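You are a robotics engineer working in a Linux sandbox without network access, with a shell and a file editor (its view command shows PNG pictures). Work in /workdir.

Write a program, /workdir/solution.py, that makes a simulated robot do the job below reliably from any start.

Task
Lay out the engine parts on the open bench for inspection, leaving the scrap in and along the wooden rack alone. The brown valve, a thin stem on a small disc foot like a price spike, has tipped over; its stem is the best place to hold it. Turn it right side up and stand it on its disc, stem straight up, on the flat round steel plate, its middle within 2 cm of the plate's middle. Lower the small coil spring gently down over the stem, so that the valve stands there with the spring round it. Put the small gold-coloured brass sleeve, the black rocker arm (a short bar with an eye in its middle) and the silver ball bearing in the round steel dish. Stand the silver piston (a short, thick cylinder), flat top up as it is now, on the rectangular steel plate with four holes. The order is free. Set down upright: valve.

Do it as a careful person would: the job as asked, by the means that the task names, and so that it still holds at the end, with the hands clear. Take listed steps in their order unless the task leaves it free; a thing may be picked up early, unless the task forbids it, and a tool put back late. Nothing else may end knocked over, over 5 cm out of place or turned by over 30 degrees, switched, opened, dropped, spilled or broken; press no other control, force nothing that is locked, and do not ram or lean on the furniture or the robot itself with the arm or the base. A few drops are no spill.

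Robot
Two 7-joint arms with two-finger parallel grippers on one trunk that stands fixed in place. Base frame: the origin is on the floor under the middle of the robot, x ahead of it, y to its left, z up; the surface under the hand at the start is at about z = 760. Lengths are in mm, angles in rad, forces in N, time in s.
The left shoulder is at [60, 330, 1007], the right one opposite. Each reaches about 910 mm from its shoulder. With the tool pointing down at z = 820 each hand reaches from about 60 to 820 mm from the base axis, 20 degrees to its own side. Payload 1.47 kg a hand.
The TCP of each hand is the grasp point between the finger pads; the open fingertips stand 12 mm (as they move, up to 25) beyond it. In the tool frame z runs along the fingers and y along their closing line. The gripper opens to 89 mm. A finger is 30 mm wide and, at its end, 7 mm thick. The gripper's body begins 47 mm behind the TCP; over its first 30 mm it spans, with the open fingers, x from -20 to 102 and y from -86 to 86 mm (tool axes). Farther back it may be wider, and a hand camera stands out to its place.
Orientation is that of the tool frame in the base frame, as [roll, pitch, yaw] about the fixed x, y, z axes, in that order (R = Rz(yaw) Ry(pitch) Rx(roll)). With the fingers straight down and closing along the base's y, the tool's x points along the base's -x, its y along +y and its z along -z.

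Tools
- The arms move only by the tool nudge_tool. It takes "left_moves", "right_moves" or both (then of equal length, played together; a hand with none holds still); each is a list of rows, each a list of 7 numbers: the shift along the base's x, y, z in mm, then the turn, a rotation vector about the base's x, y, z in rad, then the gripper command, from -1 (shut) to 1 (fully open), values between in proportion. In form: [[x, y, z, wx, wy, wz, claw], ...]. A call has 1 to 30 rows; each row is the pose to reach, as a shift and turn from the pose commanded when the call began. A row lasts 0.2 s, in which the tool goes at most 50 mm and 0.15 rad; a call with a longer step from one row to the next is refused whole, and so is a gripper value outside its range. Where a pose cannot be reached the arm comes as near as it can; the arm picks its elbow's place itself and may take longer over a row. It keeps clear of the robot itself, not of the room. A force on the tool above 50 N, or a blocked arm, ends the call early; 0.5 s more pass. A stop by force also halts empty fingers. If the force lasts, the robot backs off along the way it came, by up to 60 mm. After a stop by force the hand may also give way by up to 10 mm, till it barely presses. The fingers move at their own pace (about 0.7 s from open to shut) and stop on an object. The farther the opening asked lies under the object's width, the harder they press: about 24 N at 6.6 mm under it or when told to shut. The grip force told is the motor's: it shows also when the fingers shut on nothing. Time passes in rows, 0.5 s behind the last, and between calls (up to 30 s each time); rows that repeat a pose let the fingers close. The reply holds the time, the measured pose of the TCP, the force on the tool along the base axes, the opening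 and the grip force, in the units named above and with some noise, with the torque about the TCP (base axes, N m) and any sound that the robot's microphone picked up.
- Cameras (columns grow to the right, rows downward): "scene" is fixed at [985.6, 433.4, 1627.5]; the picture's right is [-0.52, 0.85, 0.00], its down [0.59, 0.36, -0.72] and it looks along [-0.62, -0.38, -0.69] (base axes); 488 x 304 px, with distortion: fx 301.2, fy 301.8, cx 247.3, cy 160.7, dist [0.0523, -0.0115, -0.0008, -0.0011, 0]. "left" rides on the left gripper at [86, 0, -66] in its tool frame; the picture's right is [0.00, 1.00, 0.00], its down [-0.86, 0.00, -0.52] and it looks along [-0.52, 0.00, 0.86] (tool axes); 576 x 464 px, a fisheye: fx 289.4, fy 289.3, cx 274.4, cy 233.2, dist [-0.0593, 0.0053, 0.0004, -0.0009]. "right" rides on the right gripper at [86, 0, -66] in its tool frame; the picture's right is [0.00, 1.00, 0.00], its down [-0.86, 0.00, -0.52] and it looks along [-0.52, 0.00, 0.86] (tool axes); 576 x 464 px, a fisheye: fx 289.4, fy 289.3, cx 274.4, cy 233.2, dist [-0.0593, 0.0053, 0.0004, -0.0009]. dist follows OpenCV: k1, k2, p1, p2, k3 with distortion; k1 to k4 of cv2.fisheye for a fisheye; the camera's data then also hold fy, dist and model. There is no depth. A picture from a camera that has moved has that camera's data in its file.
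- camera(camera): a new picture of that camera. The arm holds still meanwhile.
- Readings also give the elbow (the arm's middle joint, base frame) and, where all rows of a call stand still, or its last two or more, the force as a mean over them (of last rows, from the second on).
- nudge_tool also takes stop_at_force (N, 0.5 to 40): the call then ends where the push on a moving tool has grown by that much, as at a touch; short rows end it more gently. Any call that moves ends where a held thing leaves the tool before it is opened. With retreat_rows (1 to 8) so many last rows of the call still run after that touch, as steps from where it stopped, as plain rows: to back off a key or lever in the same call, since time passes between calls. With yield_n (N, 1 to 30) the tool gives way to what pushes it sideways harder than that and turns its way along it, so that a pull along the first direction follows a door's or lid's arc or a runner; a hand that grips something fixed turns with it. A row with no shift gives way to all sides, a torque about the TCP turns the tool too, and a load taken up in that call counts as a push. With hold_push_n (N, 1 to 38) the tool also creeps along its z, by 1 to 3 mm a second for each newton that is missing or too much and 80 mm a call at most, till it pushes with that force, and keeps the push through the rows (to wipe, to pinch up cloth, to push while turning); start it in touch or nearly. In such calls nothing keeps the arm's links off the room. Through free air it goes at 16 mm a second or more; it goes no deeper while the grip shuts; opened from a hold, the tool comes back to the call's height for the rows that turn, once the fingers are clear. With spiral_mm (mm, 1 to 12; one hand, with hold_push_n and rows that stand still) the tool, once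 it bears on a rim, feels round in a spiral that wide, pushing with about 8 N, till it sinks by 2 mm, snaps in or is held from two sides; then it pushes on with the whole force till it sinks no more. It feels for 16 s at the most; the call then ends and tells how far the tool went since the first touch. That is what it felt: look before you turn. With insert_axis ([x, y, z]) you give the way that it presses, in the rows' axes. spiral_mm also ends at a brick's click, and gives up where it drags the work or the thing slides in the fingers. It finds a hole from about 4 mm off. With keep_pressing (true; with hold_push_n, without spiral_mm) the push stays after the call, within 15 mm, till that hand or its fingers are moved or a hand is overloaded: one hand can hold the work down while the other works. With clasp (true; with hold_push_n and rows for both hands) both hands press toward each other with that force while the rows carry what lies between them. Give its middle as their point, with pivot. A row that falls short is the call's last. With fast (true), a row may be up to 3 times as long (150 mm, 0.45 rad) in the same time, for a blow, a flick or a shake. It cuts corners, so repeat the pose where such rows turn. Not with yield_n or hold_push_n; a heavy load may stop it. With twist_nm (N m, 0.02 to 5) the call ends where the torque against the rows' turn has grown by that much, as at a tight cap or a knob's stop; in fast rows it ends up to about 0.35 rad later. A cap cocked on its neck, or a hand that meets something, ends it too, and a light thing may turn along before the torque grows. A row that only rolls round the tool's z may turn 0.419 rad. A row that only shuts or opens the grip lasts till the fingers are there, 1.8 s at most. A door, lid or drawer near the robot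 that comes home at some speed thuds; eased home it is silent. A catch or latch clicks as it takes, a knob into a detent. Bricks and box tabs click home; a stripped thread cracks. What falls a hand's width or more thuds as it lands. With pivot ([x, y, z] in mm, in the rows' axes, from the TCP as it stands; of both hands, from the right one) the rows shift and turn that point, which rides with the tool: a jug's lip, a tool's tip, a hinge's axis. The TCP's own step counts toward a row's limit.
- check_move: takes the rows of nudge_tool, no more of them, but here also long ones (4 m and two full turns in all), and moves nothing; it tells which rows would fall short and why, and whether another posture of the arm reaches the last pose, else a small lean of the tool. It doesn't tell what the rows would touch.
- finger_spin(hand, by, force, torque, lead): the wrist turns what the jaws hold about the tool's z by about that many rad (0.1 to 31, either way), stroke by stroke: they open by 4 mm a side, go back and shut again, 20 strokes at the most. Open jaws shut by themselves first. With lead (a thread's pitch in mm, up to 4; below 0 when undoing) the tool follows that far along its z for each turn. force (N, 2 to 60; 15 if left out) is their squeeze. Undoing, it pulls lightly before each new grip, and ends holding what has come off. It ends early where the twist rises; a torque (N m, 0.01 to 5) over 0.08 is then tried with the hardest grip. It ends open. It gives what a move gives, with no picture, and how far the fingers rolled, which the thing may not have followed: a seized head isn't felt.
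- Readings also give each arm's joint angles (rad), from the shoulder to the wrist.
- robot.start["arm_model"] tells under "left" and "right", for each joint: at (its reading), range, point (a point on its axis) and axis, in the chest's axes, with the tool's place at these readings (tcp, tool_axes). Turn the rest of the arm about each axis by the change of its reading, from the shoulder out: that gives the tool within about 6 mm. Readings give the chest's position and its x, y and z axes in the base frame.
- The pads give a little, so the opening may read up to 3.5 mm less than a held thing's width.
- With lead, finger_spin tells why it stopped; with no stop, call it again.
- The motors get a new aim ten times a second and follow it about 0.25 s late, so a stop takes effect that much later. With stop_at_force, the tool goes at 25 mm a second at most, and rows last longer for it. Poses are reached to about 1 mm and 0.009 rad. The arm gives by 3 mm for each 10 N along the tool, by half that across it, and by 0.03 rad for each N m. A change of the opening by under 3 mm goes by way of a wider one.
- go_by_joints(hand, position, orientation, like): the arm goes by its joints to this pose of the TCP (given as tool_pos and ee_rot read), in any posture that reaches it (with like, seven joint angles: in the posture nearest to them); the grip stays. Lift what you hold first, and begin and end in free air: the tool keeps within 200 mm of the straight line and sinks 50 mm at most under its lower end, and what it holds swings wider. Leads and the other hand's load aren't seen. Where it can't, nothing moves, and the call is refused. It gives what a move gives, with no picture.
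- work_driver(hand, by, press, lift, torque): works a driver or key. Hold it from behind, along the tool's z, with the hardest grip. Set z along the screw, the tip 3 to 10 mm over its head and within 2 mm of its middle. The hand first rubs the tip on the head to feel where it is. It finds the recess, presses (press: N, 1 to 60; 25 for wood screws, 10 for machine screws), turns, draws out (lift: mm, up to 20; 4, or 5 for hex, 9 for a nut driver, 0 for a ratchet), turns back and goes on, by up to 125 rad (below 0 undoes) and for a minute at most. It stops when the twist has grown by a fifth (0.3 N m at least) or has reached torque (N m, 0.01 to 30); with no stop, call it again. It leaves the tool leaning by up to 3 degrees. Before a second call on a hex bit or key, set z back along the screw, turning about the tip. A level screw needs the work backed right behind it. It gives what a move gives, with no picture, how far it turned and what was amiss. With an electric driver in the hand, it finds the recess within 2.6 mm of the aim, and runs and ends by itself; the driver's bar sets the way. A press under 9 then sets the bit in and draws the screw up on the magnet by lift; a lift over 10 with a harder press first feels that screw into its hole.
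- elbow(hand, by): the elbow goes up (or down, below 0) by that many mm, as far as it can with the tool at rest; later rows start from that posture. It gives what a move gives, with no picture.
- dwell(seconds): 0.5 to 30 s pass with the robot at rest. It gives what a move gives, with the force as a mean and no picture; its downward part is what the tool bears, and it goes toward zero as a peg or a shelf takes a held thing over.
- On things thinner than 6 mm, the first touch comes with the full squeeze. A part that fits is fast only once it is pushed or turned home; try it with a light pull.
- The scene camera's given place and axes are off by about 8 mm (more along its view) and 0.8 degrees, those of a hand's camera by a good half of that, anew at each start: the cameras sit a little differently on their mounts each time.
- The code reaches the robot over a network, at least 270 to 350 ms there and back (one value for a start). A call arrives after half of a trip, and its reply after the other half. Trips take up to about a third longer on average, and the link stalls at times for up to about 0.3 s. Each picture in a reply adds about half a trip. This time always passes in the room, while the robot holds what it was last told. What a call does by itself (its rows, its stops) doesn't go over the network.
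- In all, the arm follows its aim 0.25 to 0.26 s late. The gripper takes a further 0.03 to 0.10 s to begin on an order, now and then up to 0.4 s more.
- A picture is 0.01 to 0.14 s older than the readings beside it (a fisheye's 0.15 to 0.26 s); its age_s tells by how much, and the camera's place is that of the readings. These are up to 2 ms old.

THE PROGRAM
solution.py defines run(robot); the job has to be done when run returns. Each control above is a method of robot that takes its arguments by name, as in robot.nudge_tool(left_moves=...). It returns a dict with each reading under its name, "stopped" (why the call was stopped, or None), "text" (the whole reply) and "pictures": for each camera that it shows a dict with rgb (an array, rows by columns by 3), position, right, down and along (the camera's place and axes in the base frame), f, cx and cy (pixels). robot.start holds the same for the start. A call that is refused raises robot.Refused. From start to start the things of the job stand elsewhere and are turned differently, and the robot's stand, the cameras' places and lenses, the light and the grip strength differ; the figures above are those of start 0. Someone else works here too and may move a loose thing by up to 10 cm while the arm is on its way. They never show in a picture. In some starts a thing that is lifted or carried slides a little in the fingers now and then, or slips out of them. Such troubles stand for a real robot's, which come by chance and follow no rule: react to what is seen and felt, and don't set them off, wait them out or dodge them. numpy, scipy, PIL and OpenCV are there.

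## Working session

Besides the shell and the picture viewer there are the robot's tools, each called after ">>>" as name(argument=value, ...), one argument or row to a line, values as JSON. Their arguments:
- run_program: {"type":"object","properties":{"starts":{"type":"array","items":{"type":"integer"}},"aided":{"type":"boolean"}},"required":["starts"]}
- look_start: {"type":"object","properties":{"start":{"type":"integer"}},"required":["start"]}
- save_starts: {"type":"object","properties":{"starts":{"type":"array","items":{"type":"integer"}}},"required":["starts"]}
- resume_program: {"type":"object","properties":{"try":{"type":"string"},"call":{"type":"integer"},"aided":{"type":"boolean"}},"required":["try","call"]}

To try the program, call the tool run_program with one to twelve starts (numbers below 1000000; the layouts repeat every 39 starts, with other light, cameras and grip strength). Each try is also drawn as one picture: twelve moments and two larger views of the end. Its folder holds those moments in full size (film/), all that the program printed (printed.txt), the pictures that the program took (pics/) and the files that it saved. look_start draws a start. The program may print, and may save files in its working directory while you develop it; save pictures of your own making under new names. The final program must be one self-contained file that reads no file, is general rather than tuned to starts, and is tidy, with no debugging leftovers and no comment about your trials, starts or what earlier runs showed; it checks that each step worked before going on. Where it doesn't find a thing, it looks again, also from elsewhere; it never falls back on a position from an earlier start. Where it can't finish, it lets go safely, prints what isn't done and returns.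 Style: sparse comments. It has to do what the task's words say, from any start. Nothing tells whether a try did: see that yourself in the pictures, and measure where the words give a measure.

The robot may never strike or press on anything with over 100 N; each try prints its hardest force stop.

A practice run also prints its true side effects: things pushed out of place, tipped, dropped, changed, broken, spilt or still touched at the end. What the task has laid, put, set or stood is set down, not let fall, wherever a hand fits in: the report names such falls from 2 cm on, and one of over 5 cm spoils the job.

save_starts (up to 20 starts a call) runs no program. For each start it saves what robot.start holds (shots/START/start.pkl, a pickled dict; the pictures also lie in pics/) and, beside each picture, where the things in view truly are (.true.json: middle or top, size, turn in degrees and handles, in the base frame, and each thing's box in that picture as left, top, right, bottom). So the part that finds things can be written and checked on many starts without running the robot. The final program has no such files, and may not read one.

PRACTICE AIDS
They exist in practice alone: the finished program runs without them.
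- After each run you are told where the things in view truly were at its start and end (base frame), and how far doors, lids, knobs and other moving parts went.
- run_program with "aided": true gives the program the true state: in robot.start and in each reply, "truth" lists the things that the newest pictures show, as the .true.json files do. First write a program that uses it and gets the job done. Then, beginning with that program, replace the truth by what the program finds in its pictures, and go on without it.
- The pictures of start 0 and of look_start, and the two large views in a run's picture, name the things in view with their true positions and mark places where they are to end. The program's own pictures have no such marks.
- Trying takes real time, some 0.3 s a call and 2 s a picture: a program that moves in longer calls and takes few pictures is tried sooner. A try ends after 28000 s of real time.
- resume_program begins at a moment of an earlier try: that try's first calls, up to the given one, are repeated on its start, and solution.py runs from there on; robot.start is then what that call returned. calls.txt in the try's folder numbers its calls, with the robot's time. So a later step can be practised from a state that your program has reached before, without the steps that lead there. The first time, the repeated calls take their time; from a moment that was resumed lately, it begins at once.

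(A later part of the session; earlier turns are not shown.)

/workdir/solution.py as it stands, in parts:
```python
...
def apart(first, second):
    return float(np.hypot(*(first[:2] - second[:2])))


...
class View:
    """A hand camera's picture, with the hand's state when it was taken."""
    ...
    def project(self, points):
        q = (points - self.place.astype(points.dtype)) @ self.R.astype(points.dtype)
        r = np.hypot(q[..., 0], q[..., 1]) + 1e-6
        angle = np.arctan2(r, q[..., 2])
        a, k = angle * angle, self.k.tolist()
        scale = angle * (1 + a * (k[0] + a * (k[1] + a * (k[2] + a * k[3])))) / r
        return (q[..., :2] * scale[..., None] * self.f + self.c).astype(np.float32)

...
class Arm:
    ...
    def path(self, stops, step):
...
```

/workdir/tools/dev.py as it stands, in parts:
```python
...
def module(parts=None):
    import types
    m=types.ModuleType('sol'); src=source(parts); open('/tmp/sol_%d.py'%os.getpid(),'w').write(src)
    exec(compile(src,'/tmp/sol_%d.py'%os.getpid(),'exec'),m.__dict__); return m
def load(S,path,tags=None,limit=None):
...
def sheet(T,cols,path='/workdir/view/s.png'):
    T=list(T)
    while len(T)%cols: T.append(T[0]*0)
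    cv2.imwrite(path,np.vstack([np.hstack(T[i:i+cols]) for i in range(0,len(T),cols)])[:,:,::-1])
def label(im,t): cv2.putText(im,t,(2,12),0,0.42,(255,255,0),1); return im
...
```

>>> run_program(
  starts=[219,220,221,222,223,224,225,226,227,228],
)

```text
start 219: the program ran to its end; ended at 423 s after 178 calls; force stops 0; side effects: none; picture: runs/021_start219/film.png
truly, at the start (base frame, mm): burnt valve middle [457.0, -120.0, 795.0], turned -90.0 degrees; thrust plate middle [339.0, -109.0, 763.0], turned -167.0 degrees; valve spring middle [603.0, -409.0, 778.0], turned -26.0 degrees; brass bush middle [450.0, -213.0, 770.0], turned -58.0 degrees; steel parts dish middle [476.0, 178.0, 773.0], turned -91.0 degrees; rocker arm middle [569.0, 321.0, 771.0], turned 58.0 degrees; piston middle [521.0, 25.0, 782.0], turned 65.0 degrees; sump plate middle [615.0, 171.0, 764.0], turned -1.0 degrees; ball bearing middle [541.0, -376.0, 766.0], turned 116.0 degrees
truly, at the end (base frame, mm): burnt valve middle [339.0, -108.0, 801.0], turned 17.0 degrees; thrust plate middle [339.0, -109.0, 763.0], turned -167.0 degrees; valve spring middle [340.0, -107.0, 787.0], turned 37.0 degrees; brass bush middle [478.0, 153.0, 774.0], turned -143.0 degrees; steel parts dish middle [475.0, 178.0, 773.0], turned -91.0 degrees; rocker arm middle [452.0, 183.0, 775.0], turned 75.0 degrees; piston middle [614.0, 171.0, 790.0], turned 65.0 degrees; sump plate middle [615.0, 171.0, 764.0], turned -1.0 degrees; ball bearing middle [493.0, 186.0, 770.0], turned 127.0 degrees; alternator pulley middle [297.0, 816.0, 878.0], turned to -0.0 degrees (shut 0.0, open 360.0); alternator middle [308.0, 820.0, 812.0], turned -68.0 degrees
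truly, parts that move: alternator pulley turns from 0 (shut) to 360 (open) degrees: -0 at the start, -0 to -0 on the way, -0 at the end; carton flap turns from 0 (shut) to 150 (open) degrees: -0 at the start, -0 to -0 on the way, -0 at the end
Looking again: the rocker is not where it was
All parts are laid out.

start 220: the program ran to its end; ended at 492 s after 196 calls; force stops 0; side effects: none; picture: runs/021_start220/film.png
truly, at the start (base frame, mm): burnt valve middle [407.0, -20.0, 795.0], turned -90.0 degrees; thrust plate middle [333.0, 77.0, 763.0], turned -39.0 degrees; valve spring middle [361.0, -90.0, 778.0], turned -113.0 degrees; brass bush middle [384.0, -255.0, 770.0], turned 97.0 degrees; steel parts dish middle [470.0, 237.0, 773.0], turned -90.0 degrees; rocker arm middle [410.0, 492.0, 771.0], turned -89.0 degrees; piston middle [592.0, -127.0, 782.0], turned -7.0 degrees; sump plate middle [613.0, 236.0, 764.0], turned 28.0 degrees; ball bearing middle [604.0, -201.0, 766.0], turned -152.0 degrees
truly, at the end (base frame, mm): burnt valve middle [334.0, 78.0, 801.0], turned -90.0 degrees; thrust plate middle [333.0, 77.0, 763.0], turned -39.0 degrees; valve spring middle [336.0, 78.0, 787.0], turned -53.0 degrees; brass bush middle [478.0, 210.0, 774.0], turned 38.0 degrees; steel parts dish middle [471.0, 235.0, 773.0], turned -89.0 degrees; rocker arm middle [444.0, 237.0, 775.0], turned -98.0 degrees; piston middle [613.0, 236.0, 790.0], turned -7.0 degrees; sump plate middle [613.0, 236.0, 764.0], turned 28.0 degrees; ball bearing middle [487.0, 245.0, 770.0], turned -70.0 degrees
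truly, parts that move: carton flap turns from 0 (shut) to 150 (open) degrees: -0 at the start, -0 to -0 on the way, -0 at the end; degreaser spray bottle trigger turns from 0 (shut) to 20 (open) degrees: -0 at the start, -0 to -0 on the way, -0 at the end
All parts are laid out.

start 221: the program ran to its end; ended at 422 s after 185 calls; force stops 0; side effects: none; picture: runs/021_start221/film.png
truly, at the start (base frame, mm): burnt valve middle [457.0, -120.0, 795.0], turned -90.0 degrees; thrust plate middle [519.0, -99.0, 763.0], turned 81.0 degrees; valve spring middle [426.0, -310.0, 778.0], turned -84.0 degrees; brass bush middle [496.0, 25.0, 770.0], turned 26.0 degrees; steel parts dish middle [521.0, 173.0, 773.0], turned 130.0 degrees; rocker arm middle [386.0, 214.0, 771.0], turned 143.0 degrees; piston middle [426.0, 40.0, 782.0], turned -16.0 degrees; sump plate middle [680.0, 88.0, 764.0], turned 81.0 degrees; ball bearing middle [645.0, -322.0, 766.0], turned -147.0 degrees
truly, at the end (base frame, mm): burnt valve middle [520.0, -99.0, 801.0], turned -75.0 degrees; thrust plate middle [519.0, -99.0, 763.0], turned 81.0 degrees; valve spring middle [522.0, -98.0, 787.0], turned -83.0 degrees; brass bush middle [495.0, 183.0, 774.0], turned 37.0 degrees; steel parts dish middle [520.0, 174.0, 773.0], turned 131.0 degrees; rocker arm middle [537.0, 194.0, 775.0], turned 142.0 degrees; piston middle [680.0, 87.0, 790.0], turned -3.0 degrees; sump plate middle [680.0, 88.0, 764.0], turned 81.0 degrees; ball bearing middle [523.0, 154.0, 770.0], turned 174.0 degrees; alternator pulley middle [297.0, 816.0, 878.0], turned to -0.0 degrees (shut 0.0, open 360.0); alternator middle [308.0, 820.0, 812.0], turned -68.0 degrees
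truly, parts that move: alternator pulley turns from 0 (shut) to 360 (open) degrees: -0 at the start, -0 to -0 on the way, -0 at the end; carton flap turns from 0 (shut) to 150 (open) degrees: -0 at the start, -0 to -0 on the way, -0 at the end
Looking again: the piston slipped out of the fingers
All parts are laid out.

start 222: the program ran to its end; ended at 380 s after 159 calls; force stops 0; side effects: none; picture: runs/021_start222/film.png
truly, at the start (base frame, mm): burnt valve middle [457.0, -70.0, 795.0], turned -90.0 degrees; thrust plate middle [390.0, -71.0, 763.0], turned 107.0 degrees; valve spring middle [544.0, 31.0, 778.0], turned -74.0 degrees; brass bush middle [513.0, -29.0, 770.0], turned 18.0 degrees; steel parts dish middle [498.0, 217.0, 773.0], turned -99.0 degrees; rocker arm middle [387.0, 345.0, 771.0], turned -73.0 degrees; piston middle [585.0, -172.0, 782.0], turned 52.0 degrees; sump plate middle [707.0, 212.0, 764.0], turned 101.0 degrees; ball bearing middle [484.0, -403.0, 766.0], turned 38.0 degrees
truly, at the end (base frame, mm): burnt valve middle [389.0, -72.0, 801.0], turned -90.0 degrees; thrust plate middle [390.0, -71.0, 763.0], turned 107.0 degrees; valve spring middle [390.0, -72.0, 787.0], turned -66.0 degrees; brass bush middle [476.0, 237.0, 774.0], turned -45.0 degrees; steel parts dish middle [495.0, 218.0, 773.0], turned -97.0 degrees; rocker arm middle [516.0, 226.0, 775.0], turned -67.0 degrees; piston middle [706.0, 211.0, 790.0], turned 51.0 degrees; sump plate middle [707.0, 212.0, 764.0], turned 101.0 degrees; ball bearing middle [486.0, 199.0, 770.0], turned 86.0 degrees; alternator pulley middle [297.0, 866.0, 878.0], turned to -0.0 degrees (shut 0.0, open 360.0)
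truly, parts that move: alternator pulley turns from 0 (shut) to 360 (open) degrees: -0 at the start, -0 to -0 on the way, -0 at the end; carton flap turns from 0 (shut) to 150 (open) degrees: -0 at the start, -0 to -0 on the way, -0 at the end; degreaser spray bottle trigger turns from 0 (shut) to 20 (open) degrees: -0 at the start, -0 to -0 on the way, -0 at the end
All parts are laid out.

start 223: the program ran to its end; ended at 478 s after 198 calls; force stops 0; side effects: none; picture: runs/021_start223/film.png
truly, at the start (base frame, mm): burnt valve middle [407.0, -70.0, 795.0], turned -90.0 degrees; thrust plate middle [308.0, -75.0, 763.0], turned -115.0 degrees; valve spring middle [385.0, -366.0, 778.0], turned 142.0 degrees; brass bush middle [419.0, 3.0, 770.0], turned -111.0 degrees; steel parts dish middle [514.0, 234.0, 773.0], turned -98.0 degrees; rocker arm middle [387.0, 303.0, 771.0], turned -34.0 degrees; piston middle [494.0, 46.0, 782.0], turned -121.0 degrees; sump plate middle [672.0, 140.0, 764.0], turned 8.0 degrees; ball bearing middle [470.0, -257.0, 766.0], turned 14.0 degrees
truly, at the end (base frame, mm): burnt valve middle [307.0, -75.0, 801.0], turned -73.0 degrees; thrust plate middle [308.0, -75.0, 763.0], turned -115.0 degrees; valve spring middle [308.0, -74.0, 787.0], turned 126.0 degrees; brass bush middle [538.0, 226.0, 774.0], turned -175.0 degrees; steel parts dish middle [516.0, 234.0, 773.0], turned -97.0 degrees; rocker arm middle [498.0, 213.0, 775.0], turned -39.0 degrees; piston middle [673.0, 140.0, 790.0], turned -121.0 degrees; sump plate middle [672.0, 140.0, 764.0], turned 8.0 degrees; ball bearing middle [514.0, 255.0, 770.0], turned -27.0 degrees; alternator pulley middle [247.0, 866.0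, 878.0], turned to -0.0 degrees (shut 0.0, open 360.0); dark oily rag middle [586.0, 497.0, 770.0]
truly, parts that move: alternator pulley turns from 0 (shut) to 360 (open) degrees: -0 at the start, -0 to -0 on the way, -0 at the end; carton flap turns from 0 (shut) to 150 (open) degrees: -0 at the start, -0 to -0 on the way, -0 at the end; degreaser spray bottle trigger turns from 0 (shut) to 20 (open) degrees: -0 at the start, -0 to -0 on the way, -0 at the end
Looking again: the bearing slipped out of the fingers
All parts are laid out.

start 224: the program ran to its end; ended at 428 s after 174 calls; force stops 0; side effects: none; picture: runs/021_start224/film.png
truly, at the start (base frame, mm): burnt valve middle [457.0, -70.0, 795.0], turned -90.0 degrees; thrust plate middle [380.0, 157.0, 763.0], turned 97.0 degrees; valve spring middle [413.0, -318.0, 778.0], turned 85.0 degrees; brass bush middle [427.0, 18.0, 770.0], turned 0.0 degrees; steel parts dish middle [565.0, 221.0, 773.0], turned 73.0 degrees; rocker arm middle [488.0, 391.0, 771.0], turned -112.0 degrees; piston middle [494.0, 63.0, 782.0], turned 165.0 degrees; sump plate middle [739.0, 191.0, 764.0], turned 106.0 degrees; ball bearing middle [658.0, -328.0, 766.0], turned -117.0 degrees
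truly, at the end (base frame, mm): burnt valve middle [381.0, 157.0, 801.0], turned -60.0 degrees; thrust plate middle [380.0, 157.0, 763.0], turned 97.0 degrees; valve spring middle [380.0, 158.0, 787.0], turned 84.0 degrees; brass bush middle [562.0, 195.0, 774.0], turned 11.0 degrees; steel parts dish middle [563.0, 220.0, 773.0], turned 74.0 degrees; rocker arm middle [539.0, 232.0, 775.0], turned -113.0 degrees; piston middle [738.0, 191.0, 790.0], turned 164.0 degrees; sump plate middle [739.0, 191.0, 764.0], turned 106.0 degrees; ball bearing middle [580.0, 226.0, 770.0], turned -51.0 degrees; alternator pulley middle [297.0, 866.0, 878.0], turned to -0.0 degrees (shut 0.0, open 360.0)
truly, parts that move: alternator pulley turns from 0 (shut) to 360 (open) degrees: -0 at the start, -0 to -0 on the way, -0 at the end; carton flap turns from 0 (shut) to 150 (open) degrees: -0 at the start, -0 to -0 on the way, -0 at the end
All parts are laid out.

start 225: the program ran to its end; ended at 741 s after 284 calls; force stops 0; side effects: none; picture: runs/021_start225/film.png
truly, at the start (base frame, mm): burnt valve middle [407.0, -70.0, 795.0], turned -90.0 degrees; thrust plate middle [294.0, 149.0, 763.0], turned -166.0 degrees; valve spring middle [477.0, 75.0, 778.0], turned -73.0 degrees; brass bush middle [415.0, -289.0, 770.0], turned 177.0 degrees; steel parts dish middle [546.0, 249.0, 773.0], turned -162.0 degrees; rocker arm middle [285.0, 270.0, 771.0], turned 17.0 degrees; piston middle [451.0, -133.0, 782.0], turned 93.0 degrees; sump plate middle [696.0, 215.0, 764.0], turned -88.0 degrees; ball bearing middle [487.0, -402.0, 766.0], turned -6.0 degrees
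truly, at the end (base frame, mm): burnt valve middle [295.0, 148.0, 801.0], turned -80.0 degrees; thrust plate middle [294.0, 149.0, 763.0], turned -166.0 degrees; valve spring middle [295.0, 148.0, 787.0], turned 9.0 degrees; brass bush middle [569.0, 263.0, 774.0], turned -95.0 degrees; steel parts dish middle [548.0, 248.0, 773.0], turned -162.0 degrees; rocker arm middle [556.0, 224.0, 775.0], turned 16.0 degrees; piston middle [696.0, 216.0, 790.0], turned -144.0 degrees; sump plate middle [696.0, 215.0, 764.0], turned -88.0 degrees; ball bearing middle [529.0, 258.0, 770.0], turned 10.0 degrees; alternator pulley middle [247.0, 866.0, 878.0], turned to -0.0 degrees (shut 0.0, open 360.0); dark oily rag middle [586.0, 497.0, 770.0]
truly, parts that move: alternator pulley turns from 0 (shut) to 360 (open) degrees: -0 at the start, -0 to -0 on the way, -0 at the end; carton flap turns from 0 (shut) to 150 (open) degrees: -0 at the start, -0 to -0 on the way, -0 at the end; degreaser spray bottle trigger turns from 0 (shut) to 20 (open) degrees: -0 at the start, -0 to -0 on the way, -0 at the end
Looking again: the piston slipped out of the fingers
Looking again: the sleeve slipped out of the fingers
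Looking again: the valve slipped out of the fingers
All parts are laid out.

start 226: the program ran to its end; ended at 493 s after 196 calls; force stops 0; side effects: none; picture: runs/021_start226/film.png
truly, at the start (base frame, mm): burnt valve middle [407.0, -70.0, 795.0], turned -90.0 degrees; thrust plate middle [337.0, 36.0, 763.0], turned -76.0 degrees; valve spring middle [334.0, -275.0, 778.0], turned 154.0 degrees; brass bush middle [314.0, -37.0, 770.0], turned -84.0 degrees; steel parts dish middle [498.0, 261.0, 773.0], turned -11.0 degrees; rocker arm middle [324.0, 206.0, 771.0], turned -121.0 degrees; piston middle [501.0, 40.0, 782.0], turned 18.0 degrees; sump plate middle [666.0, 216.0, 764.0], turned 119.0 degrees; ball bearing middle [580.0, -300.0, 766.0], turned -94.0 degrees
truly, at the end (base frame, mm): burnt valve middle [338.0, 36.0, 801.0], turned -77.0 degrees; thrust plate middle [337.0, 36.0, 763.0], turned -76.0 degrees; valve spring middle [338.0, 37.0, 787.0], turned 153.0 degrees; brass bush middle [488.0, 237.0, 774.0], turned 6.0 degrees; steel parts dish middle [496.0, 261.0, 773.0], turned -10.0 degrees; rocker arm middle [473.0, 273.0, 775.0], turned -123.0 degrees; piston middle [666.0, 216.0, 790.0], turned 18.0 degrees; sump plate middle [666.0, 216.0, 764.0], turned 119.0 degrees; ball bearing middle [515.0, 264.0, 770.0], turned 151.0 degrees; alternator pulley middle [247.0, 866.0, 878.0], turned to -0.0 degrees (shut 0.0, open 360.0)
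truly, parts that move: alternator pulley turns from 0 (shut) to 360 (open) degrees: -0 at the start, -0 to -0 on the way, -0 at the end; carton flap turns from 0 (shut) to 150 (open) degrees: -0 at the start, -0 to -0 on the way, -0 at the end; degreaser spray bottle trigger turns from 0 (shut) to 20 (open) degrees: -0 at the start, -0 to -0 on the way, -0 at the end
Looking again: the bearing is not where it was
All parts are laid out.

start 227: the program ran to its end; ended at 619 s after 271 calls; force stops 0; side effects: none; picture: runs/021_start227/film.png
truly, at the start (base frame, mm): burnt valve middle [407.0, -70.0, 795.0], turned -90.0 degrees; thrust plate middle [423.0, 24.0, 763.0], turned -74.0 degrees; valve spring middle [512.0, -280.0, 778.0], turned 143.0 degrees; brass bush middle [368.0, -86.0, 770.0], turned 9.0 degrees; steel parts dish middle [345.0, 349.0, 773.0], turned 139.0 degrees; rocker arm middle [501.0, 364.0, 771.0], turned 6.0 degrees; piston middle [518.0, 17.0, 782.0], turned -99.0 degrees; sump plate middle [664.0, 159.0, 764.0], turned 108.0 degrees; ball bearing middle [609.0, -369.0, 766.0], turned -107.0 degrees
truly, at the end (base frame, mm): burnt valve middle [423.0, 24.0, 801.0], turned -74.0 degrees; thrust plate middle [423.0, 24.0, 763.0], turned -74.0 degrees; valve spring middle [423.0, 23.0, 787.0], turned 142.0 degrees; brass bush middle [319.0, 346.0, 775.0], turned 80.0 degrees; steel parts dish middle [342.0, 348.0, 773.0], turned 141.0 degrees; rocker arm middle [339.0, 373.0, 775.0], turned 3.0 degrees; piston middle [663.0, 159.0, 790.0], turned -98.0 degrees; sump plate middle [664.0, 159.0, 764.0], turned 108.0 degrees; ball bearing middle [356.0, 335.0, 770.0], turned -91.0 degrees;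 alternator pulley middle [247.0, 866.0, 878.0], turned to -0.0 degrees (shut 0.0, open 360.0)
truly, parts that move: alternator pulley turns from 0 (shut) to 360 (open) degrees: -0 at the start, -0 to -0 on the way, -0 at the end; carton flap turns from 0 (shut) to 150 (open) degrees: -0 at the start, -0 to -0 on the way, -0 at the end; degreaser spray bottle trigger turns from 0 (shut) to 20 (open) degrees: -0 at the start, -0 to -0 on the way, -0 at the end
Looking again: the bearing slipped out of the fingers
Looking again: the bearing slipped out of the fingers
Looking again: the sleeve slipped out of the fingers
All parts are laid out.

start 228: the program ran to its end; ended at 607 s after 215 calls; force stops 0; side effects: none; picture: runs/021_start228/film.png
truly, at the start (base frame, mm): burnt valve middle [457.0, -20.0, 807.0], turned -90.0 degrees; thrust plate middle [473.0, 70.0, 763.0], turned 100.0 degrees; valve spring middle [573.0, -88.0, 778.0], turned -15.0 degrees; brass bush middle [396.0, -185.0, 770.0], turned -137.0 degrees; steel parts dish middle [555.0, 305.0, 773.0], turned 107.0 degrees; rocker arm middle [462.0, 503.0, 771.0], turned -1.0 degrees; piston middle [824.0, 241.0, 782.0], turned 166.0 degrees; sump plate middle [593.0, 129.0, 764.0], turned -93.0 degrees; ball bearing middle [463.0, -31.0, 766.0], turned 136.0 degrees
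truly, at the end (base frame, mm): burnt valve middle [474.0, 69.0, 801.0], turned -90.0 degrees; thrust plate middle [473.0, 70.0, 763.0], turned 100.0 degrees; valve spring middle [474.0, 68.0, 787.0], turned -15.0 degrees; brass bush middle [530.0, 309.0, 774.0], turned -113.0 degrees; steel parts dish middle [555.0, 308.0, 773.0], turned 109.0 degrees; rocker arm middle [563.0, 334.0, 775.0], turned -20.0 degrees; piston middle [593.0, 130.0, 790.0], turned 149.0 degrees; sump plate middle [593.0, 129.0, 764.0], turned -93.0 degrees; ball bearing middle [563.0, 290.0, 770.0], turned 130.0 degrees
truly, parts that move: carton flap turns from 0 (shut) to 150 (open) degrees: -0 at the start, -0 to -0 on the way, -0 at the end; alternator pulley turns from 0 (shut) to 360 (open) degrees: -0 at the start, -0 to -0 on the way, -0 at the end
Looking again: the piston slipped out of the fingers
Looking again: the sleeve slipped out of the fingers
All parts are laid out.
```

```bash
cd /workdir; cmp solution.py /tmp/clean_021.py && echo same; export OMP_NUM_THREADS=1; cat > tools/endv.py <<'E'
import sys; sys.path.insert(0,'/workdir/tools')
from dev import *
import json
S=module('a')
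def views(d,n=8):
    V=[]
    for f in sorted(glob.glob(d+'/pics/*.png'),key=lambda f:int(os.path.basename(f).split('_')[0]))[-n:]:
        p=json.load(open(f[:-3]+'json')); p['rgb']=cv2.imread(f)[:,:,::-1].copy()
        v=S.View('left',p,np.zeros(3),np.eye(3),89); v.rgb=p['rgb']; V.append(v)
    return V
def truth(s):
    T={}
    for f in glob.glob('shots/%d/pics/*.true.json'%(s%39)):
        for t in json.load(open(f))['things']: T[t['name']]=np.array(t.get('centre',[0,0,0]),float)
    return T
rows=[]
for d in sys.argv[1:]:
    s=int(d.split('start')[1]); V=views(d,5); T=truth(s)
    for n,size in (('sump plate',150),('thrust plate',130),('steel parts dish',150)):
        p=T[n]+[0,0,22*(n!='steel parts dish')]
        ok=[v for v in V if 25<v.project(p)[1]<290 and 40<v.project(p)[0]<530] or V
        v=min(ok,key=lambda v:np.linalg.norm(v.place-p)+(400 if n=='thrust plate' and S.apart(v.place,p)<110 else 0))
        k=int(size*289/np.linalg.norm(v.place-p))
        rows.append(label(cv2.resize(cv2.getRectSubPix(v.rgb,(k,k),tuple(map(float,v.project(p)))),(230,230),interpolation=cv2.INTER_CUBIC),str(s)))
sheet(rows,6)
E
python3 tools/endv.py runs/021_start*
```

```text
same
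```

View /workdir/view/s.png

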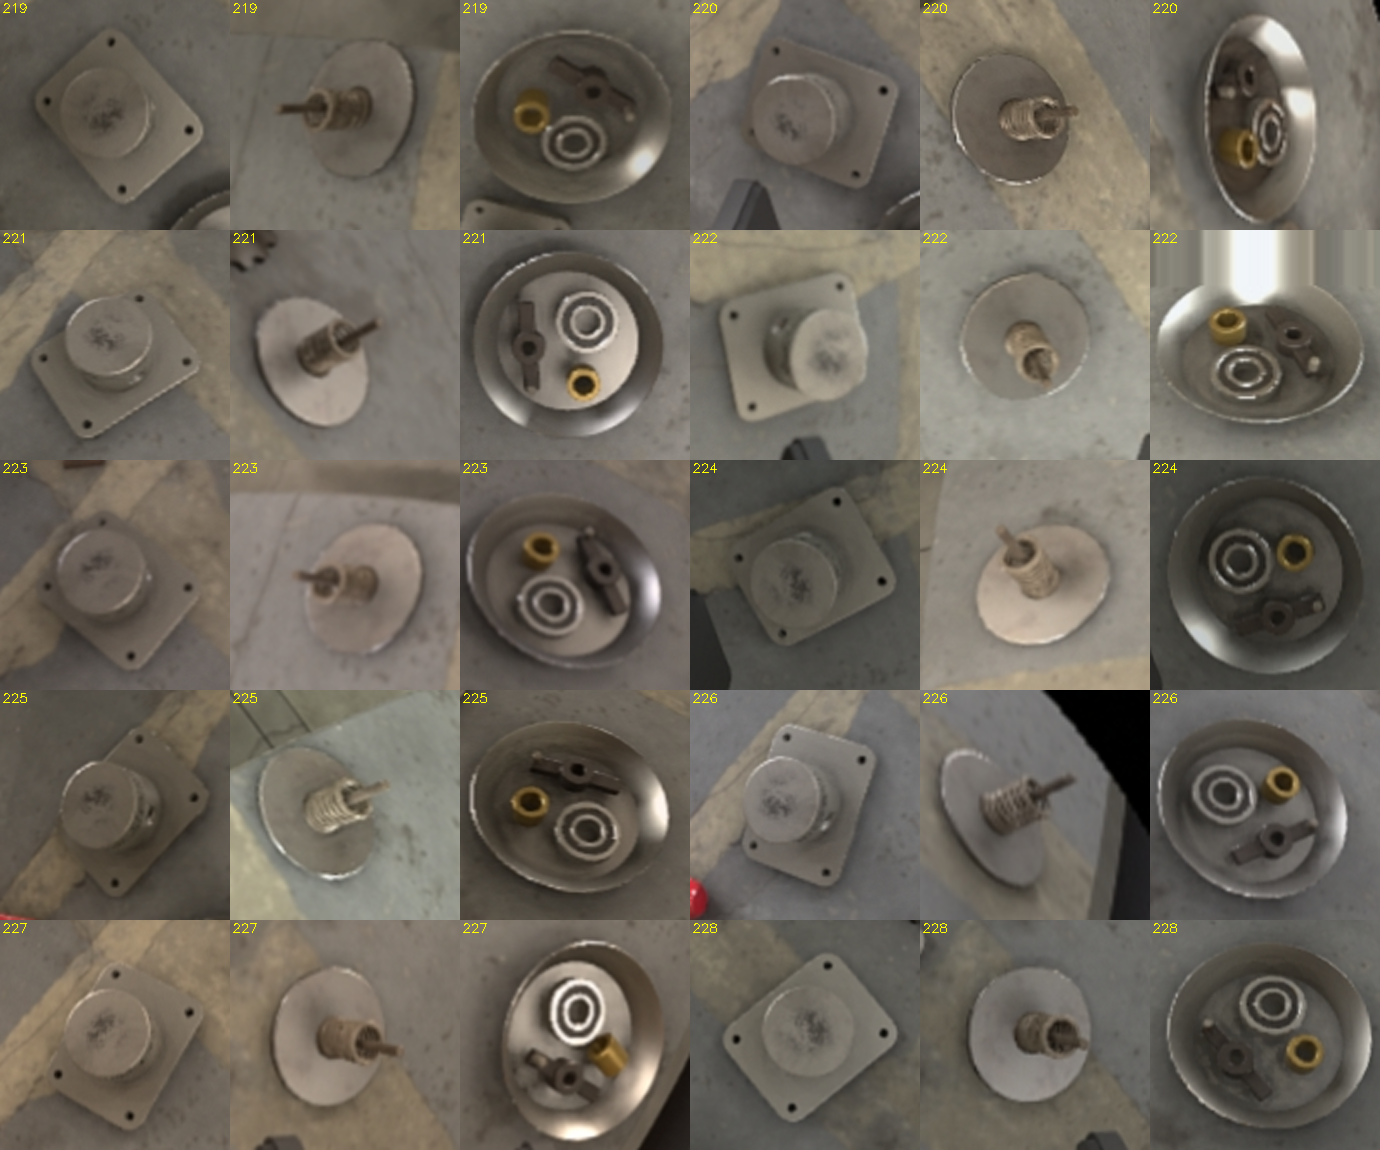

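```bash
cd /workdir && cmp solution.py /tmp/clean_021.py && echo same && wc -l solution.py && grep -n -i -E "truth|open\(|debug|imwrite|pickle|spy" solution.py | head; ls runs | tail -12
```

```text
same
1461 solution.py
020_start58
020_start72
021_start219
021_start220
021_start221
021_start222
021_start223
021_start224
021_start225
021_start226
021_start227
021_start228
```

>>> run_program(
  starts=[229,230,231,232,233,234,235,236,237,238],
)

```text
start 229: the program ran to its end; ended at 404 s after 182 calls; force stops 0; side effects: none; picture: runs/022_start229/film.png
truly, at the start (base frame, mm): burnt valve middle [407.0, -70.0, 795.0], turned -90.0 degrees; thrust plate middle [321.0, 96.0, 763.0], turned -105.0 degrees; valve spring middle [396.0, -302.0, 778.0], turned -141.0 degrees; brass bush middle [433.0, -231.0, 770.0], turned 153.0 degrees; steel parts dish middle [481.0, 126.0, 773.0], turned 170.0 degrees; rocker arm middle [274.0, 294.0, 771.0], turned -9.0 degrees; piston middle [562.0, 14.0, 782.0], turned 86.0 degrees; sump plate middle [639.0, 187.0, 764.0], turned 86.0 degrees; ball bearing middle [478.0, -138.0, 766.0], turned 57.0 degrees
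truly, at the end (base frame, mm): burnt valve middle [322.0, 97.0, 801.0], turned -73.0 degrees; thrust plate middle [321.0, 96.0, 763.0], turned -105.0 degrees; valve spring middle [323.0, 97.0, 787.0], turned -171.0 degrees; brass bush middle [454.0, 122.0, 774.0], turned 99.0 degrees; steel parts dish middle [479.0, 125.0, 773.0], turned 171.0 degrees; rocker arm middle [485.0, 150.0, 775.0], turned -14.0 degrees; piston middle [638.0, 187.0, 790.0], turned 86.0 degrees; sump plate middle [639.0, 187.0, 764.0], turned 86.0 degrees; ball bearing middle [487.0, 107.0, 770.0], turned 16.0 degrees; alternator pulley middle [247.0, 866.0, 878.0], turned to -0.0 degrees (shut 0.0, open 360.0); dark oily rag middle [586.0, 497.0, 770.0]
truly, parts that move: alternator pulley turns from 0 (shut) to 360 (open) degrees: -0 at the start, -0 to -0 on the way, -0 at the end; carton flap turns from 0 (shut) to 150 (open) degrees: -0 at the start, -0 to -0 on the way, -0 at the end; degreaser spray bottle trigger turns from 0 (shut) to 20 (open) degrees: -0 at the start, -0 to -0 on the way, -0 at the end
Looking again: the bearing is not where it was
All parts are laid out.

start 230: the program ran to its end; ended at 637 s after 251 calls; force stops 0; side effects: none; picture: runs/022_start230/film.png
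truly, at the start (base frame, mm): burnt valve middle [407.0, -70.0, 795.0], turned -90.0 degrees; thrust plate middle [464.0, 66.0, 763.0], turned -173.0 degrees; valve spring middle [470.0, -366.0, 778.0], turned -138.0 degrees; brass bush middle [493.0, -280.0, 770.0], turned 106.0 degrees; steel parts dish middle [470.0, 187.0, 773.0], turned -90.0 degrees; rocker arm middle [320.0, 139.0, 771.0], turned -108.0 degrees; piston middle [566.0, -212.0, 782.0], turned 30.0 degrees; sump plate middle [625.0, 193.0, 764.0], turned 89.0 degrees; ball bearing middle [645.0, -308.0, 766.0], turned 13.0 degrees
truly, at the end (base frame, mm): burnt valve middle [465.0, 66.0, 801.0], turned -74.0 degrees; thrust plate middle [464.0, 66.0, 763.0], turned -173.0 degrees; valve spring middle [465.0, 66.0, 787.0], turned -141.0 degrees; brass bush middle [489.0, 209.0, 774.0], turned 139.0 degrees; steel parts dish middle [471.0, 189.0, 773.0], turned -88.0 degrees; rocker arm middle [482.0, 167.0, 771.0], turned 21.0 degrees; piston middle [626.0, 192.0, 790.0], turned 30.0 degrees; sump plate middle [625.0, 193.0, 764.0], turned 89.0 degrees; ball bearing middle [455.0, 202.0, 770.0], turned -9.0 degrees
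truly, parts that move: alternator pulley turns from 0 (shut) to 360 (open) degrees: -0 at the start, -0 to -0 on the way, -0 at the end; carton flap turns from 0 (shut) to 150 (open) degrees: -0 at the start, -0 to -0 on the way, -0 at the end; degreaser spray bottle trigger turns from 0 (shut) to 20 (open) degrees: -0 at the start, -0 to -0 on the way, -0 at the end
Looking again: the rocker slipped out of the fingers
Looking again: the rocker slipped out of the fingers
Looking again: the rocker slipped out of the fingers
All parts are laid out.

start 231: the program ran to its end; ended at 509 s after 216 calls; force stops 0; side effects: none; picture: runs/022_start231/film.png
truly, at the start (base frame, mm): burnt valve middle [407.0, -70.0, 795.0], turned -90.0 degrees; thrust plate middle [284.0, -38.0, 763.0], turned 94.0 degrees; valve spring middle [470.0, -299.0, 778.0], turned -145.0 degrees; brass bush middle [540.0, -279.0, 770.0], turned 80.0 degrees; steel parts dish middle [379.0, 340.0, 773.0], turned 88.0 degrees; rocker arm middle [614.0, 302.0, 771.0], turned -99.0 degrees; piston middle [385.0, 1.0, 782.0], turned -108.0 degrees; sump plate middle [544.0, 124.0, 764.0], turned -83.0 degrees; ball bearing middle [582.0, -205.0, 766.0], turned -39.0 degrees
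truly, at the end (base frame, mm): burnt valve middle [285.0, -36.0, 801.0], turned -73.0 degrees; thrust plate middle [284.0, -38.0, 763.0], turned 94.0 degrees; valve spring middle [286.0, -36.0, 787.0], turned 75.0 degrees; brass bush middle [377.0, 365.0, 774.0], turned -166.0 degrees; steel parts dish middle [380.0, 341.0, 773.0], turned 88.0 degrees; rocker arm middle [405.0, 337.0, 775.0], turned -101.0 degrees; piston middle [542.0, 124.0, 790.0], turned -109.0 degrees; sump plate middle [544.0, 124.0, 764.0], turned -83.0 degrees; ball bearing middle [362.0, 329.0, 770.0], turned 37.0 degrees; alternator pulley middle [247.0, 866.0, 878.0], turned to -0.0 degrees (shut 0.0, open 360.0)
truly, parts that move: alternator pulley turns from 0 (shut) to 360 (open) degrees: -0 at the start, -0 to -0 on the way, -0 at the end; carton flap turns from 0 (shut) to 150 (open) degrees: -0 at the start, -0 to -0 on the way, -0 at the end; degreaser spray bottle trigger turns from 0 (shut) to 20 (open) degrees: -0 at the start, -0 to -0 on the way, -0 at the end
Looking again: the spring is not where it was
All parts are laid out.

start 232: the program ran to its end; ended at 422 s after 178 calls; force stops 0; side effects: none; picture: runs/022_start232/film.png
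truly, at the start (base frame, mm): burnt valve middle [407.0, -70.0, 795.0], turned -90.0 degrees; thrust plate middle [421.0, 28.0, 763.0], turned 143.0 degrees; valve spring middle [408.0, -372.0, 778.0], turned -121.0 degrees; brass bush middle [380.0, 126.0, 770.0], turned 8.0 degrees; steel parts dish middle [441.0, 248.0, 773.0], turned -64.0 degrees; rocker arm middle [319.0, 425.0, 771.0], turned -82.0 degrees; piston middle [542.0, 39.0, 782.0], turned -4.0 degrees; sump plate middle [657.0, 191.0, 764.0], turned 19.0 degrees; ball bearing middle [510.0, -347.0, 766.0], turned -142.0 degrees
truly, at the end (base frame, mm): burnt valve middle [421.0, 28.0, 801.0], turned -75.0 degrees; thrust plate middle [421.0, 28.0, 763.0], turned 143.0 degrees; valve spring middle [422.0, 28.0, 787.0], turned -121.0 degrees; brass bush middle [435.0, 274.0, 774.0], turned -41.0 degrees; steel parts dish middle [446.0, 249.0, 773.0], turned -63.0 degrees; rocker arm middle [472.0, 253.0, 775.0], turned -80.0 degrees; piston middle [658.0, 191.0, 790.0], turned -4.0 degrees; sump plate middle [657.0, 191.0, 764.0], turned 18.0 degrees; ball bearing middle [433.0, 235.0, 770.0], turned 130.0 degrees; alternator pulley middle [247.0, 866.0, 878.0], turned to -0.0 degrees (shut 0.0, open 360.0)
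truly, parts that move: alternator pulley turns from 0 (shut) to 360 (open) degrees: -0 at the start, -0 to -0 on the way, -0 at the end; carton flap turns from 0 (shut) to 150 (open) degrees: -0 at the start, -0 to -0 on the way, -0 at the end; degreaser spray bottle trigger turns from 0 (shut) to 20 (open) degrees: -0 at the start, -0 to -0 on the way, -0 at the end
All parts are laid out.

start 233: the program ran to its end; ended at 529 s after 194 calls; force stops 0; side effects: none; picture: runs/022_start233/film.png
truly, at the start (base frame, mm): burnt valve middle [457.0, -70.0, 795.0], turned -90.0 degrees; thrust plate middle [411.0, 127.0, 763.0], turned 18.0 degrees; valve spring middle [355.0, 0.0, 778.0], turned 100.0 degrees; brass bush middle [565.0, 6.0, 770.0], turned 4.0 degrees; steel parts dish middle [568.0, 152.0, 773.0], turned 15.0 degrees; rocker arm middle [445.0, 406.0, 771.0], turned -41.0 degrees; piston middle [462.0, -4.0, 782.0], turned -1.0 degrees; sump plate middle [718.0, 182.0, 764.0], turned 103.0 degrees; ball bearing middle [484.0, -389.0, 766.0], turned 163.0 degrees
truly, at the end (base frame, mm): burnt valve middle [412.0, 127.0, 801.0], turned -84.0 degrees; thrust plate middle [411.0, 127.0, 763.0], turned 18.0 degrees; valve spring middle [413.0, 125.0, 787.0], turned 100.0 degrees; brass bush middle [591.0, 140.0, 774.0], turned -5.0 degrees; steel parts dish middle [568.0, 152.0, 773.0], turned 15.0 degrees; rocker arm middle [553.0, 126.0, 775.0], turned -27.0 degrees; piston middle [716.0, 182.0, 790.0], turned 0.0 degrees; sump plate middle [718.0, 182.0, 764.0], turned 103.0 degrees; ball bearing middle [570.0, 171.0, 770.0], turned -123.0 degrees; alternator pulley middle [297.0, 866.0, 878.0], turned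 to -0.0 degrees (shut 0.0, open 360.0)
truly, parts that move: alternator pulley turns from 0 (shut) to 360 (open) degrees: -0 at the start, -0 to -0 on the way, -0 at the end; carton flap turns from 0 (shut) to 150 (open) degrees: -0 at the start, -0 to -0 on the way, -0 at the end; degreaser spray bottle trigger turns from 0 (shut) to 20 (open) degrees: -0 at the start, -0 to -0 on the way, -0 at the end
Looking again: the rocker slipped out of the fingers
All parts are laid out.

start 234: the program ran to its end; ended at 415 s after 177 calls; force stops 0; side effects: none; picture: runs/022_start234/film.png
truly, at the start (base frame, mm): burnt valve middle [407.0, -20.0, 795.0], turned -90.0 degrees; thrust plate middle [318.0, 129.0, 763.0], turned 82.0 degrees; valve spring middle [437.0, -3.0, 778.0], turned -43.0 degrees; brass bush middle [395.0, 105.0, 770.0], turned 103.0 degrees; steel parts dish middle [388.0, 292.0, 773.0], turned 72.0 degrees; rocker arm middle [300.0, 411.0, 771.0], turned -44.0 degrees; piston middle [591.0, 147.0, 782.0], turned -111.0 degrees; sump plate middle [683.0, 184.0, 764.0], turned 93.0 degrees; ball bearing middle [498.0, -341.0, 766.0], turned 83.0 degrees
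truly, at the end (base frame, mm): burnt valve middle [319.0, 127.0, 801.0], turned -90.0 degrees; thrust plate middle [318.0, 129.0, 763.0], turned 82.0 degrees; valve spring middle [318.0, 127.0, 787.0], turned 23.0 degrees; brass bush middle [370.0, 312.0, 774.0], turned 88.0 degrees; steel parts dish middle [389.0, 293.0, 773.0], turned 73.0 degrees; rocker arm middle [411.0, 306.0, 775.0], turned -60.0 degrees; piston middle [682.0, 184.0, 790.0], turned -111.0 degrees; sump plate middle [683.0, 184.0, 764.0], turned 93.0 degrees; ball bearing middle [382.0, 273.0, 770.0], turned -162.0 degrees
truly, parts that move: carton flap turns from 0 (shut) to 150 (open) degrees: -0 at the start, -0 to -0 on the way, -0 at the end; degreaser spray bottle trigger turns from 0 (shut) to 20 (open) degrees: -0 at the start, -0 to -0 on the way, -0 at the end; right cupboard door turns from 0 (shut) to 100 (open) degrees: 0 at the start, 0 to 0 on the way, 0 at the end
All parts are laid out.

start 235: the program ran to its end; ended at 347 s after 154 calls; force stops 0; side effects: none; picture: runs/022_start235/film.png
truly, at the start (base frame, mm): burnt valve middle [407.0, -120.0, 795.0], turned -90.0 degrees; thrust plate middle [350.0, 109.0, 763.0], turned 1.0 degrees; valve spring middle [400.0, -178.0, 778.0], turned 9.0 degrees; brass bush middle [320.0, -122.0, 770.0], turned 162.0 degrees; steel parts dish middle [519.0, 81.0, 773.0], turned -178.0 degrees; rocker arm middle [455.0, 220.0, 771.0], turned -127.0 degrees; piston middle [440.0, -55.0, 782.0], turned -26.0 degrees; sump plate middle [684.0, 132.0, 764.0], turned -110.0 degrees; ball bearing middle [540.0, -410.0, 766.0], turned -5.0 degrees
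truly, at the end (base frame, mm): thrust plate middle [350.0, 109.0, 763.0], turned 1.0 degrees; valve spring middle [354.0, 108.0, 787.0], turned 39.0 degrees; brass bush middle [511.0, 54.0, 774.0], turned 83.0 degrees; steel parts dish middle [519.0, 79.0, 773.0], turned -177.0 degrees; rocker arm middle [499.0, 94.0, 775.0], turned -129.0 degrees; piston middle [684.0, 133.0, 790.0], turned -26.0 degrees; sump plate middle [684.0, 132.0, 764.0], turned -110.0 degrees; ball bearing middle [539.0, 79.0, 770.0], turned -14.0 degrees; alternator pulley middle [247.0, 816.0, 878.0], turned to -0.0 degrees (shut 0.0, open 360.0); alternator middle [258.0, 820.0, 812.0], turned -68.0 degrees; dark oily rag middle [586.0, 447.0, 770.0]
truly, parts that move: alternator pulley turns from 0 (shut) to 360 (open) degrees: -0 at the start, -0 to -0 on the way, -0 at the end; carton flap turns from 0 (shut) to 150 (open) degrees: -0 at the start, -0 to -0 on the way, -0 at the end; degreaser spray bottle trigger turns from 0 (shut) to 20 (open) degrees: -0 at the start, -0 to -0 on the way, -0 at the end
All parts are laid out.

start 236: the program ran to its end; ended at 390 s after 176 calls; force stops 0; side effects: none; picture: runs/022_start236/film.png
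truly, at the start (base frame, mm): burnt valve middle [407.0, -20.0, 795.0], turned -90.0 degrees; thrust plate middle [324.0, 23.0, 763.0], turned 178.0 degrees; valve spring middle [579.0, -304.0, 778.0], turned 175.0 degrees; brass bush middle [423.0, 22.0, 770.0], turned -120.0 degrees; steel parts dish middle [329.0, 163.0, 773.0], turned 126.0 degrees; rocker arm middle [455.0, 390.0, 771.0], turned -8.0 degrees; piston middle [542.0, 69.0, 782.0], turned -16.0 degrees; sump plate middle [487.0, 209.0, 764.0], turned -62.0 degrees; ball bearing middle [543.0, -248.0, 766.0], turned 13.0 degrees
truly, at the end (base frame, mm): burnt valve middle [324.0, 23.0, 801.0], turned -90.0 degrees; thrust plate middle [324.0, 23.0, 763.0], turned 178.0 degrees; valve spring middle [326.0, 23.0, 787.0], turned -79.0 degrees; brass bush middle [302.0, 156.0, 774.0], turned 165.0 degrees; steel parts dish middle [328.0, 164.0, 773.0], turned 126.0 degrees; rocker arm middle [330.0, 187.0, 775.0], turned -6.0 degrees; piston middle [486.0, 208.0, 790.0], turned -16.0 degrees; sump plate middle [487.0, 209.0, 764.0], turned -62.0 degrees; ball bearing middle [341.0, 147.0, 770.0], turned 79.0 degrees
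truly, parts that move: carton flap turns from 0 (shut) to 150 (open) degrees: -0 at the start, -0 to -0 on the way, -0 at the end; degreaser spray bottle trigger turns from 0 (shut) to 20 (open) degrees: -0 at the start, -0 to -0 on the way, -0 at the end
Looking again: the rocker is not where it was
All parts are laid out.

start 237: the program ran to its end; ended at 469 s after 198 calls; force stops 0; side effects: none; picture: runs/022_start237/film.png
truly, at the start (base frame, mm): burnt valve middle [457.0, -70.0, 795.0], turned -90.0 degrees; thrust plate middle [382.0, 68.0, 763.0], turned -15.0 degrees; valve spring middle [491.0, -119.0, 778.0], turned -113.0 degrees; brass bush middle [318.0, -193.0, 770.0], turned 134.0 degrees; steel parts dish middle [566.0, 192.0, 773.0], turned 114.0 degrees; rocker arm middle [398.0, 257.0, 771.0], turned 128.0 degrees; piston middle [508.0, 37.0, 782.0], turned 165.0 degrees; sump plate middle [776.0, 197.0, 764.0], turned 93.0 degrees; ball bearing middle [416.0, -308.0, 766.0], turned 89.0 degrees
truly, at the end (base frame, mm): burnt valve middle [383.0, 69.0, 801.0], turned -82.0 degrees; thrust plate middle [382.0, 68.0, 763.0], turned -15.0 degrees; valve spring middle [384.0, 68.0, 787.0], turned -114.0 degrees; brass bush middle [587.0, 176.0, 774.0], turned 128.0 degrees; steel parts dish middle [566.0, 192.0, 773.0], turned 114.0 degrees; rocker arm middle [547.0, 177.0, 775.0], turned 130.0 degrees; piston middle [777.0, 197.0, 790.0], turned 164.0 degrees; sump plate middle [776.0, 197.0, 764.0], turned 93.0 degrees; ball bearing middle [571.0, 212.0, 770.0], turned 29.0 degrees; alternator pulley middle [297.0, 866.0, 878.0], turned to -0.0 degrees (shut 0.0, open 360.0)
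truly, parts that move: alternator pulley turns from 0 (shut) to 360 (open) degrees: -0 at the start, -0 to -0 on the way, -0 at the end; carton flap turns from 0 (shut) to 150 (open) degrees: -0 at the start, -0 to -0 on the way, -0 at the end
Looking again: the piston slipped out of the fingers
All parts are laid out.

start 238: the program ran to its end; ended at 448 s after 181 calls; force stops 0; side effects: none; picture: runs/022_start238/film.png
truly, at the start (base frame, mm): burnt valve middle [457.0, -70.0, 795.0], turned -90.0 degrees; thrust plate middle [388.0, 34.0, 763.0], turned -31.0 degrees; valve spring middle [677.0, -324.0, 778.0], turned 46.0 degrees; brass bush middle [325.0, -156.0, 770.0], turned 41.0 degrees; steel parts dish middle [405.0, 244.0, 773.0], turned -65.0 degrees; rocker arm middle [412.0, 425.0, 771.0], turned 67.0 degrees; piston middle [531.0, -54.0, 782.0], turned -178.0 degrees; sump plate middle [655.0, 235.0, 764.0], turned -122.0 degrees; ball bearing middle [502.0, -394.0, 766.0], turned 104.0 degrees
truly, at the end (base frame, mm): burnt valve middle [389.0, 34.0, 801.0], turned -90.0 degrees; thrust plate middle [388.0, 34.0, 763.0], turned -31.0 degrees; valve spring middle [390.0, 35.0, 787.0], turned 136.0 degrees; brass bush middle [403.0, 217.0, 774.0], turned 67.0 degrees; steel parts dish middle [405.0, 244.0, 773.0], turned -64.0 degrees; rocker arm middle [385.0, 253.0, 775.0], turned 66.0 degrees; piston middle [654.0, 235.0, 790.0], turned -178.0 degrees; sump plate middle [655.0, 235.0, 764.0], turned -122.0 degrees; ball bearing middle [426.0, 247.0, 770.0], turned 158.0 degrees
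truly, parts that move: alternator pulley turns from 0 (shut) to 360 (open) degrees: -0 at the start, -0 to -0 on the way, -0 at the end; carton flap turns from 0 (shut) to 150 (open) degrees: -0 at the start, -0 to -0 on the way, -0 at the end; degreaser spray bottle trigger turns from 0 (shut) to 20 (open) degrees: -0 at the start, -0 to -0 on the way, -0 at the end
All parts are laid out.
```

```bash
cd /workdir && cmp solution.py /tmp/clean_021.py && echo same && python3 tools/endv.py runs/022_start* ; ls runs/022_start235 runs/022_start235/film; cat runs/022_start235/printed.txt; cat tools/endv.py
```

```text
same
runs/022_start235:
calls.txt
film
film.png
pics
printed.txt
solution.py

runs/022_start235/film:
00_0s.png
01_18s.png
02_39s.png
03_84s.png
04_105s.png
05_129s.png
06_146s.png
07_180s.png
08_215s.png
09_256s.png
10_305s.png
11_347s.png
All parts are laid out.
import sys; sys.path.insert(0,'/workdir/tools')
from dev import *
import json
S=module('a')
def views(d,n=8):
    V=[]
    for f in sorted(glob.glob(d+'/pics/*.png'),key=lambda f:int(os.path.basename(f).split('_')[0]))[-n:]:
        p=json.load(open(f[:-3]+'json')); p['rgb']=cv2.imread(f)[:,:,::-1].copy()
        v=S.View('left',p,np.zeros(3),np.eye(3),89); v.rgb=p['rgb']; V.append(v)
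    return V
def truth(s):
    T={}
    for f in glob.glob('shots/%d/pics/*.true.json'%(s%39)):
        for t in json.load(open(f))['things']: T[t['name']]=np.array(t.get('centre',[0,0,0]),float)
    return T
rows=[]
for d in sys.argv[1:]:
    s=int(d.split('start')[1]); V=views(d,5); T=truth(s)
    for n,size in (('sump plate',150),('thrust plate',130),('steel parts dish',150)):
        p=T[n]+[0,0,22*(n!='steel parts dish')]
        ok=[v for v in V if 25<v.project(p)[1]<290 and 40<v.project(p)[0]<530] or V
        v=min(ok,key=lambda v:np.linalg.norm(v.place-p)+(400 if n=='thrust plate' and S.apart(v.place,p)<110 else 0))
        k=int(size*289/np.linalg.norm(v.place-p))
        rows.append(label(cv2.resize(cv2.getRectSubPix(v.rgb,(k,k),tuple(map(float,v.project(p)))),(230,230),interpolation=cv2.INTER_CUBIC),str(s)))
sheet(rows,6)
```

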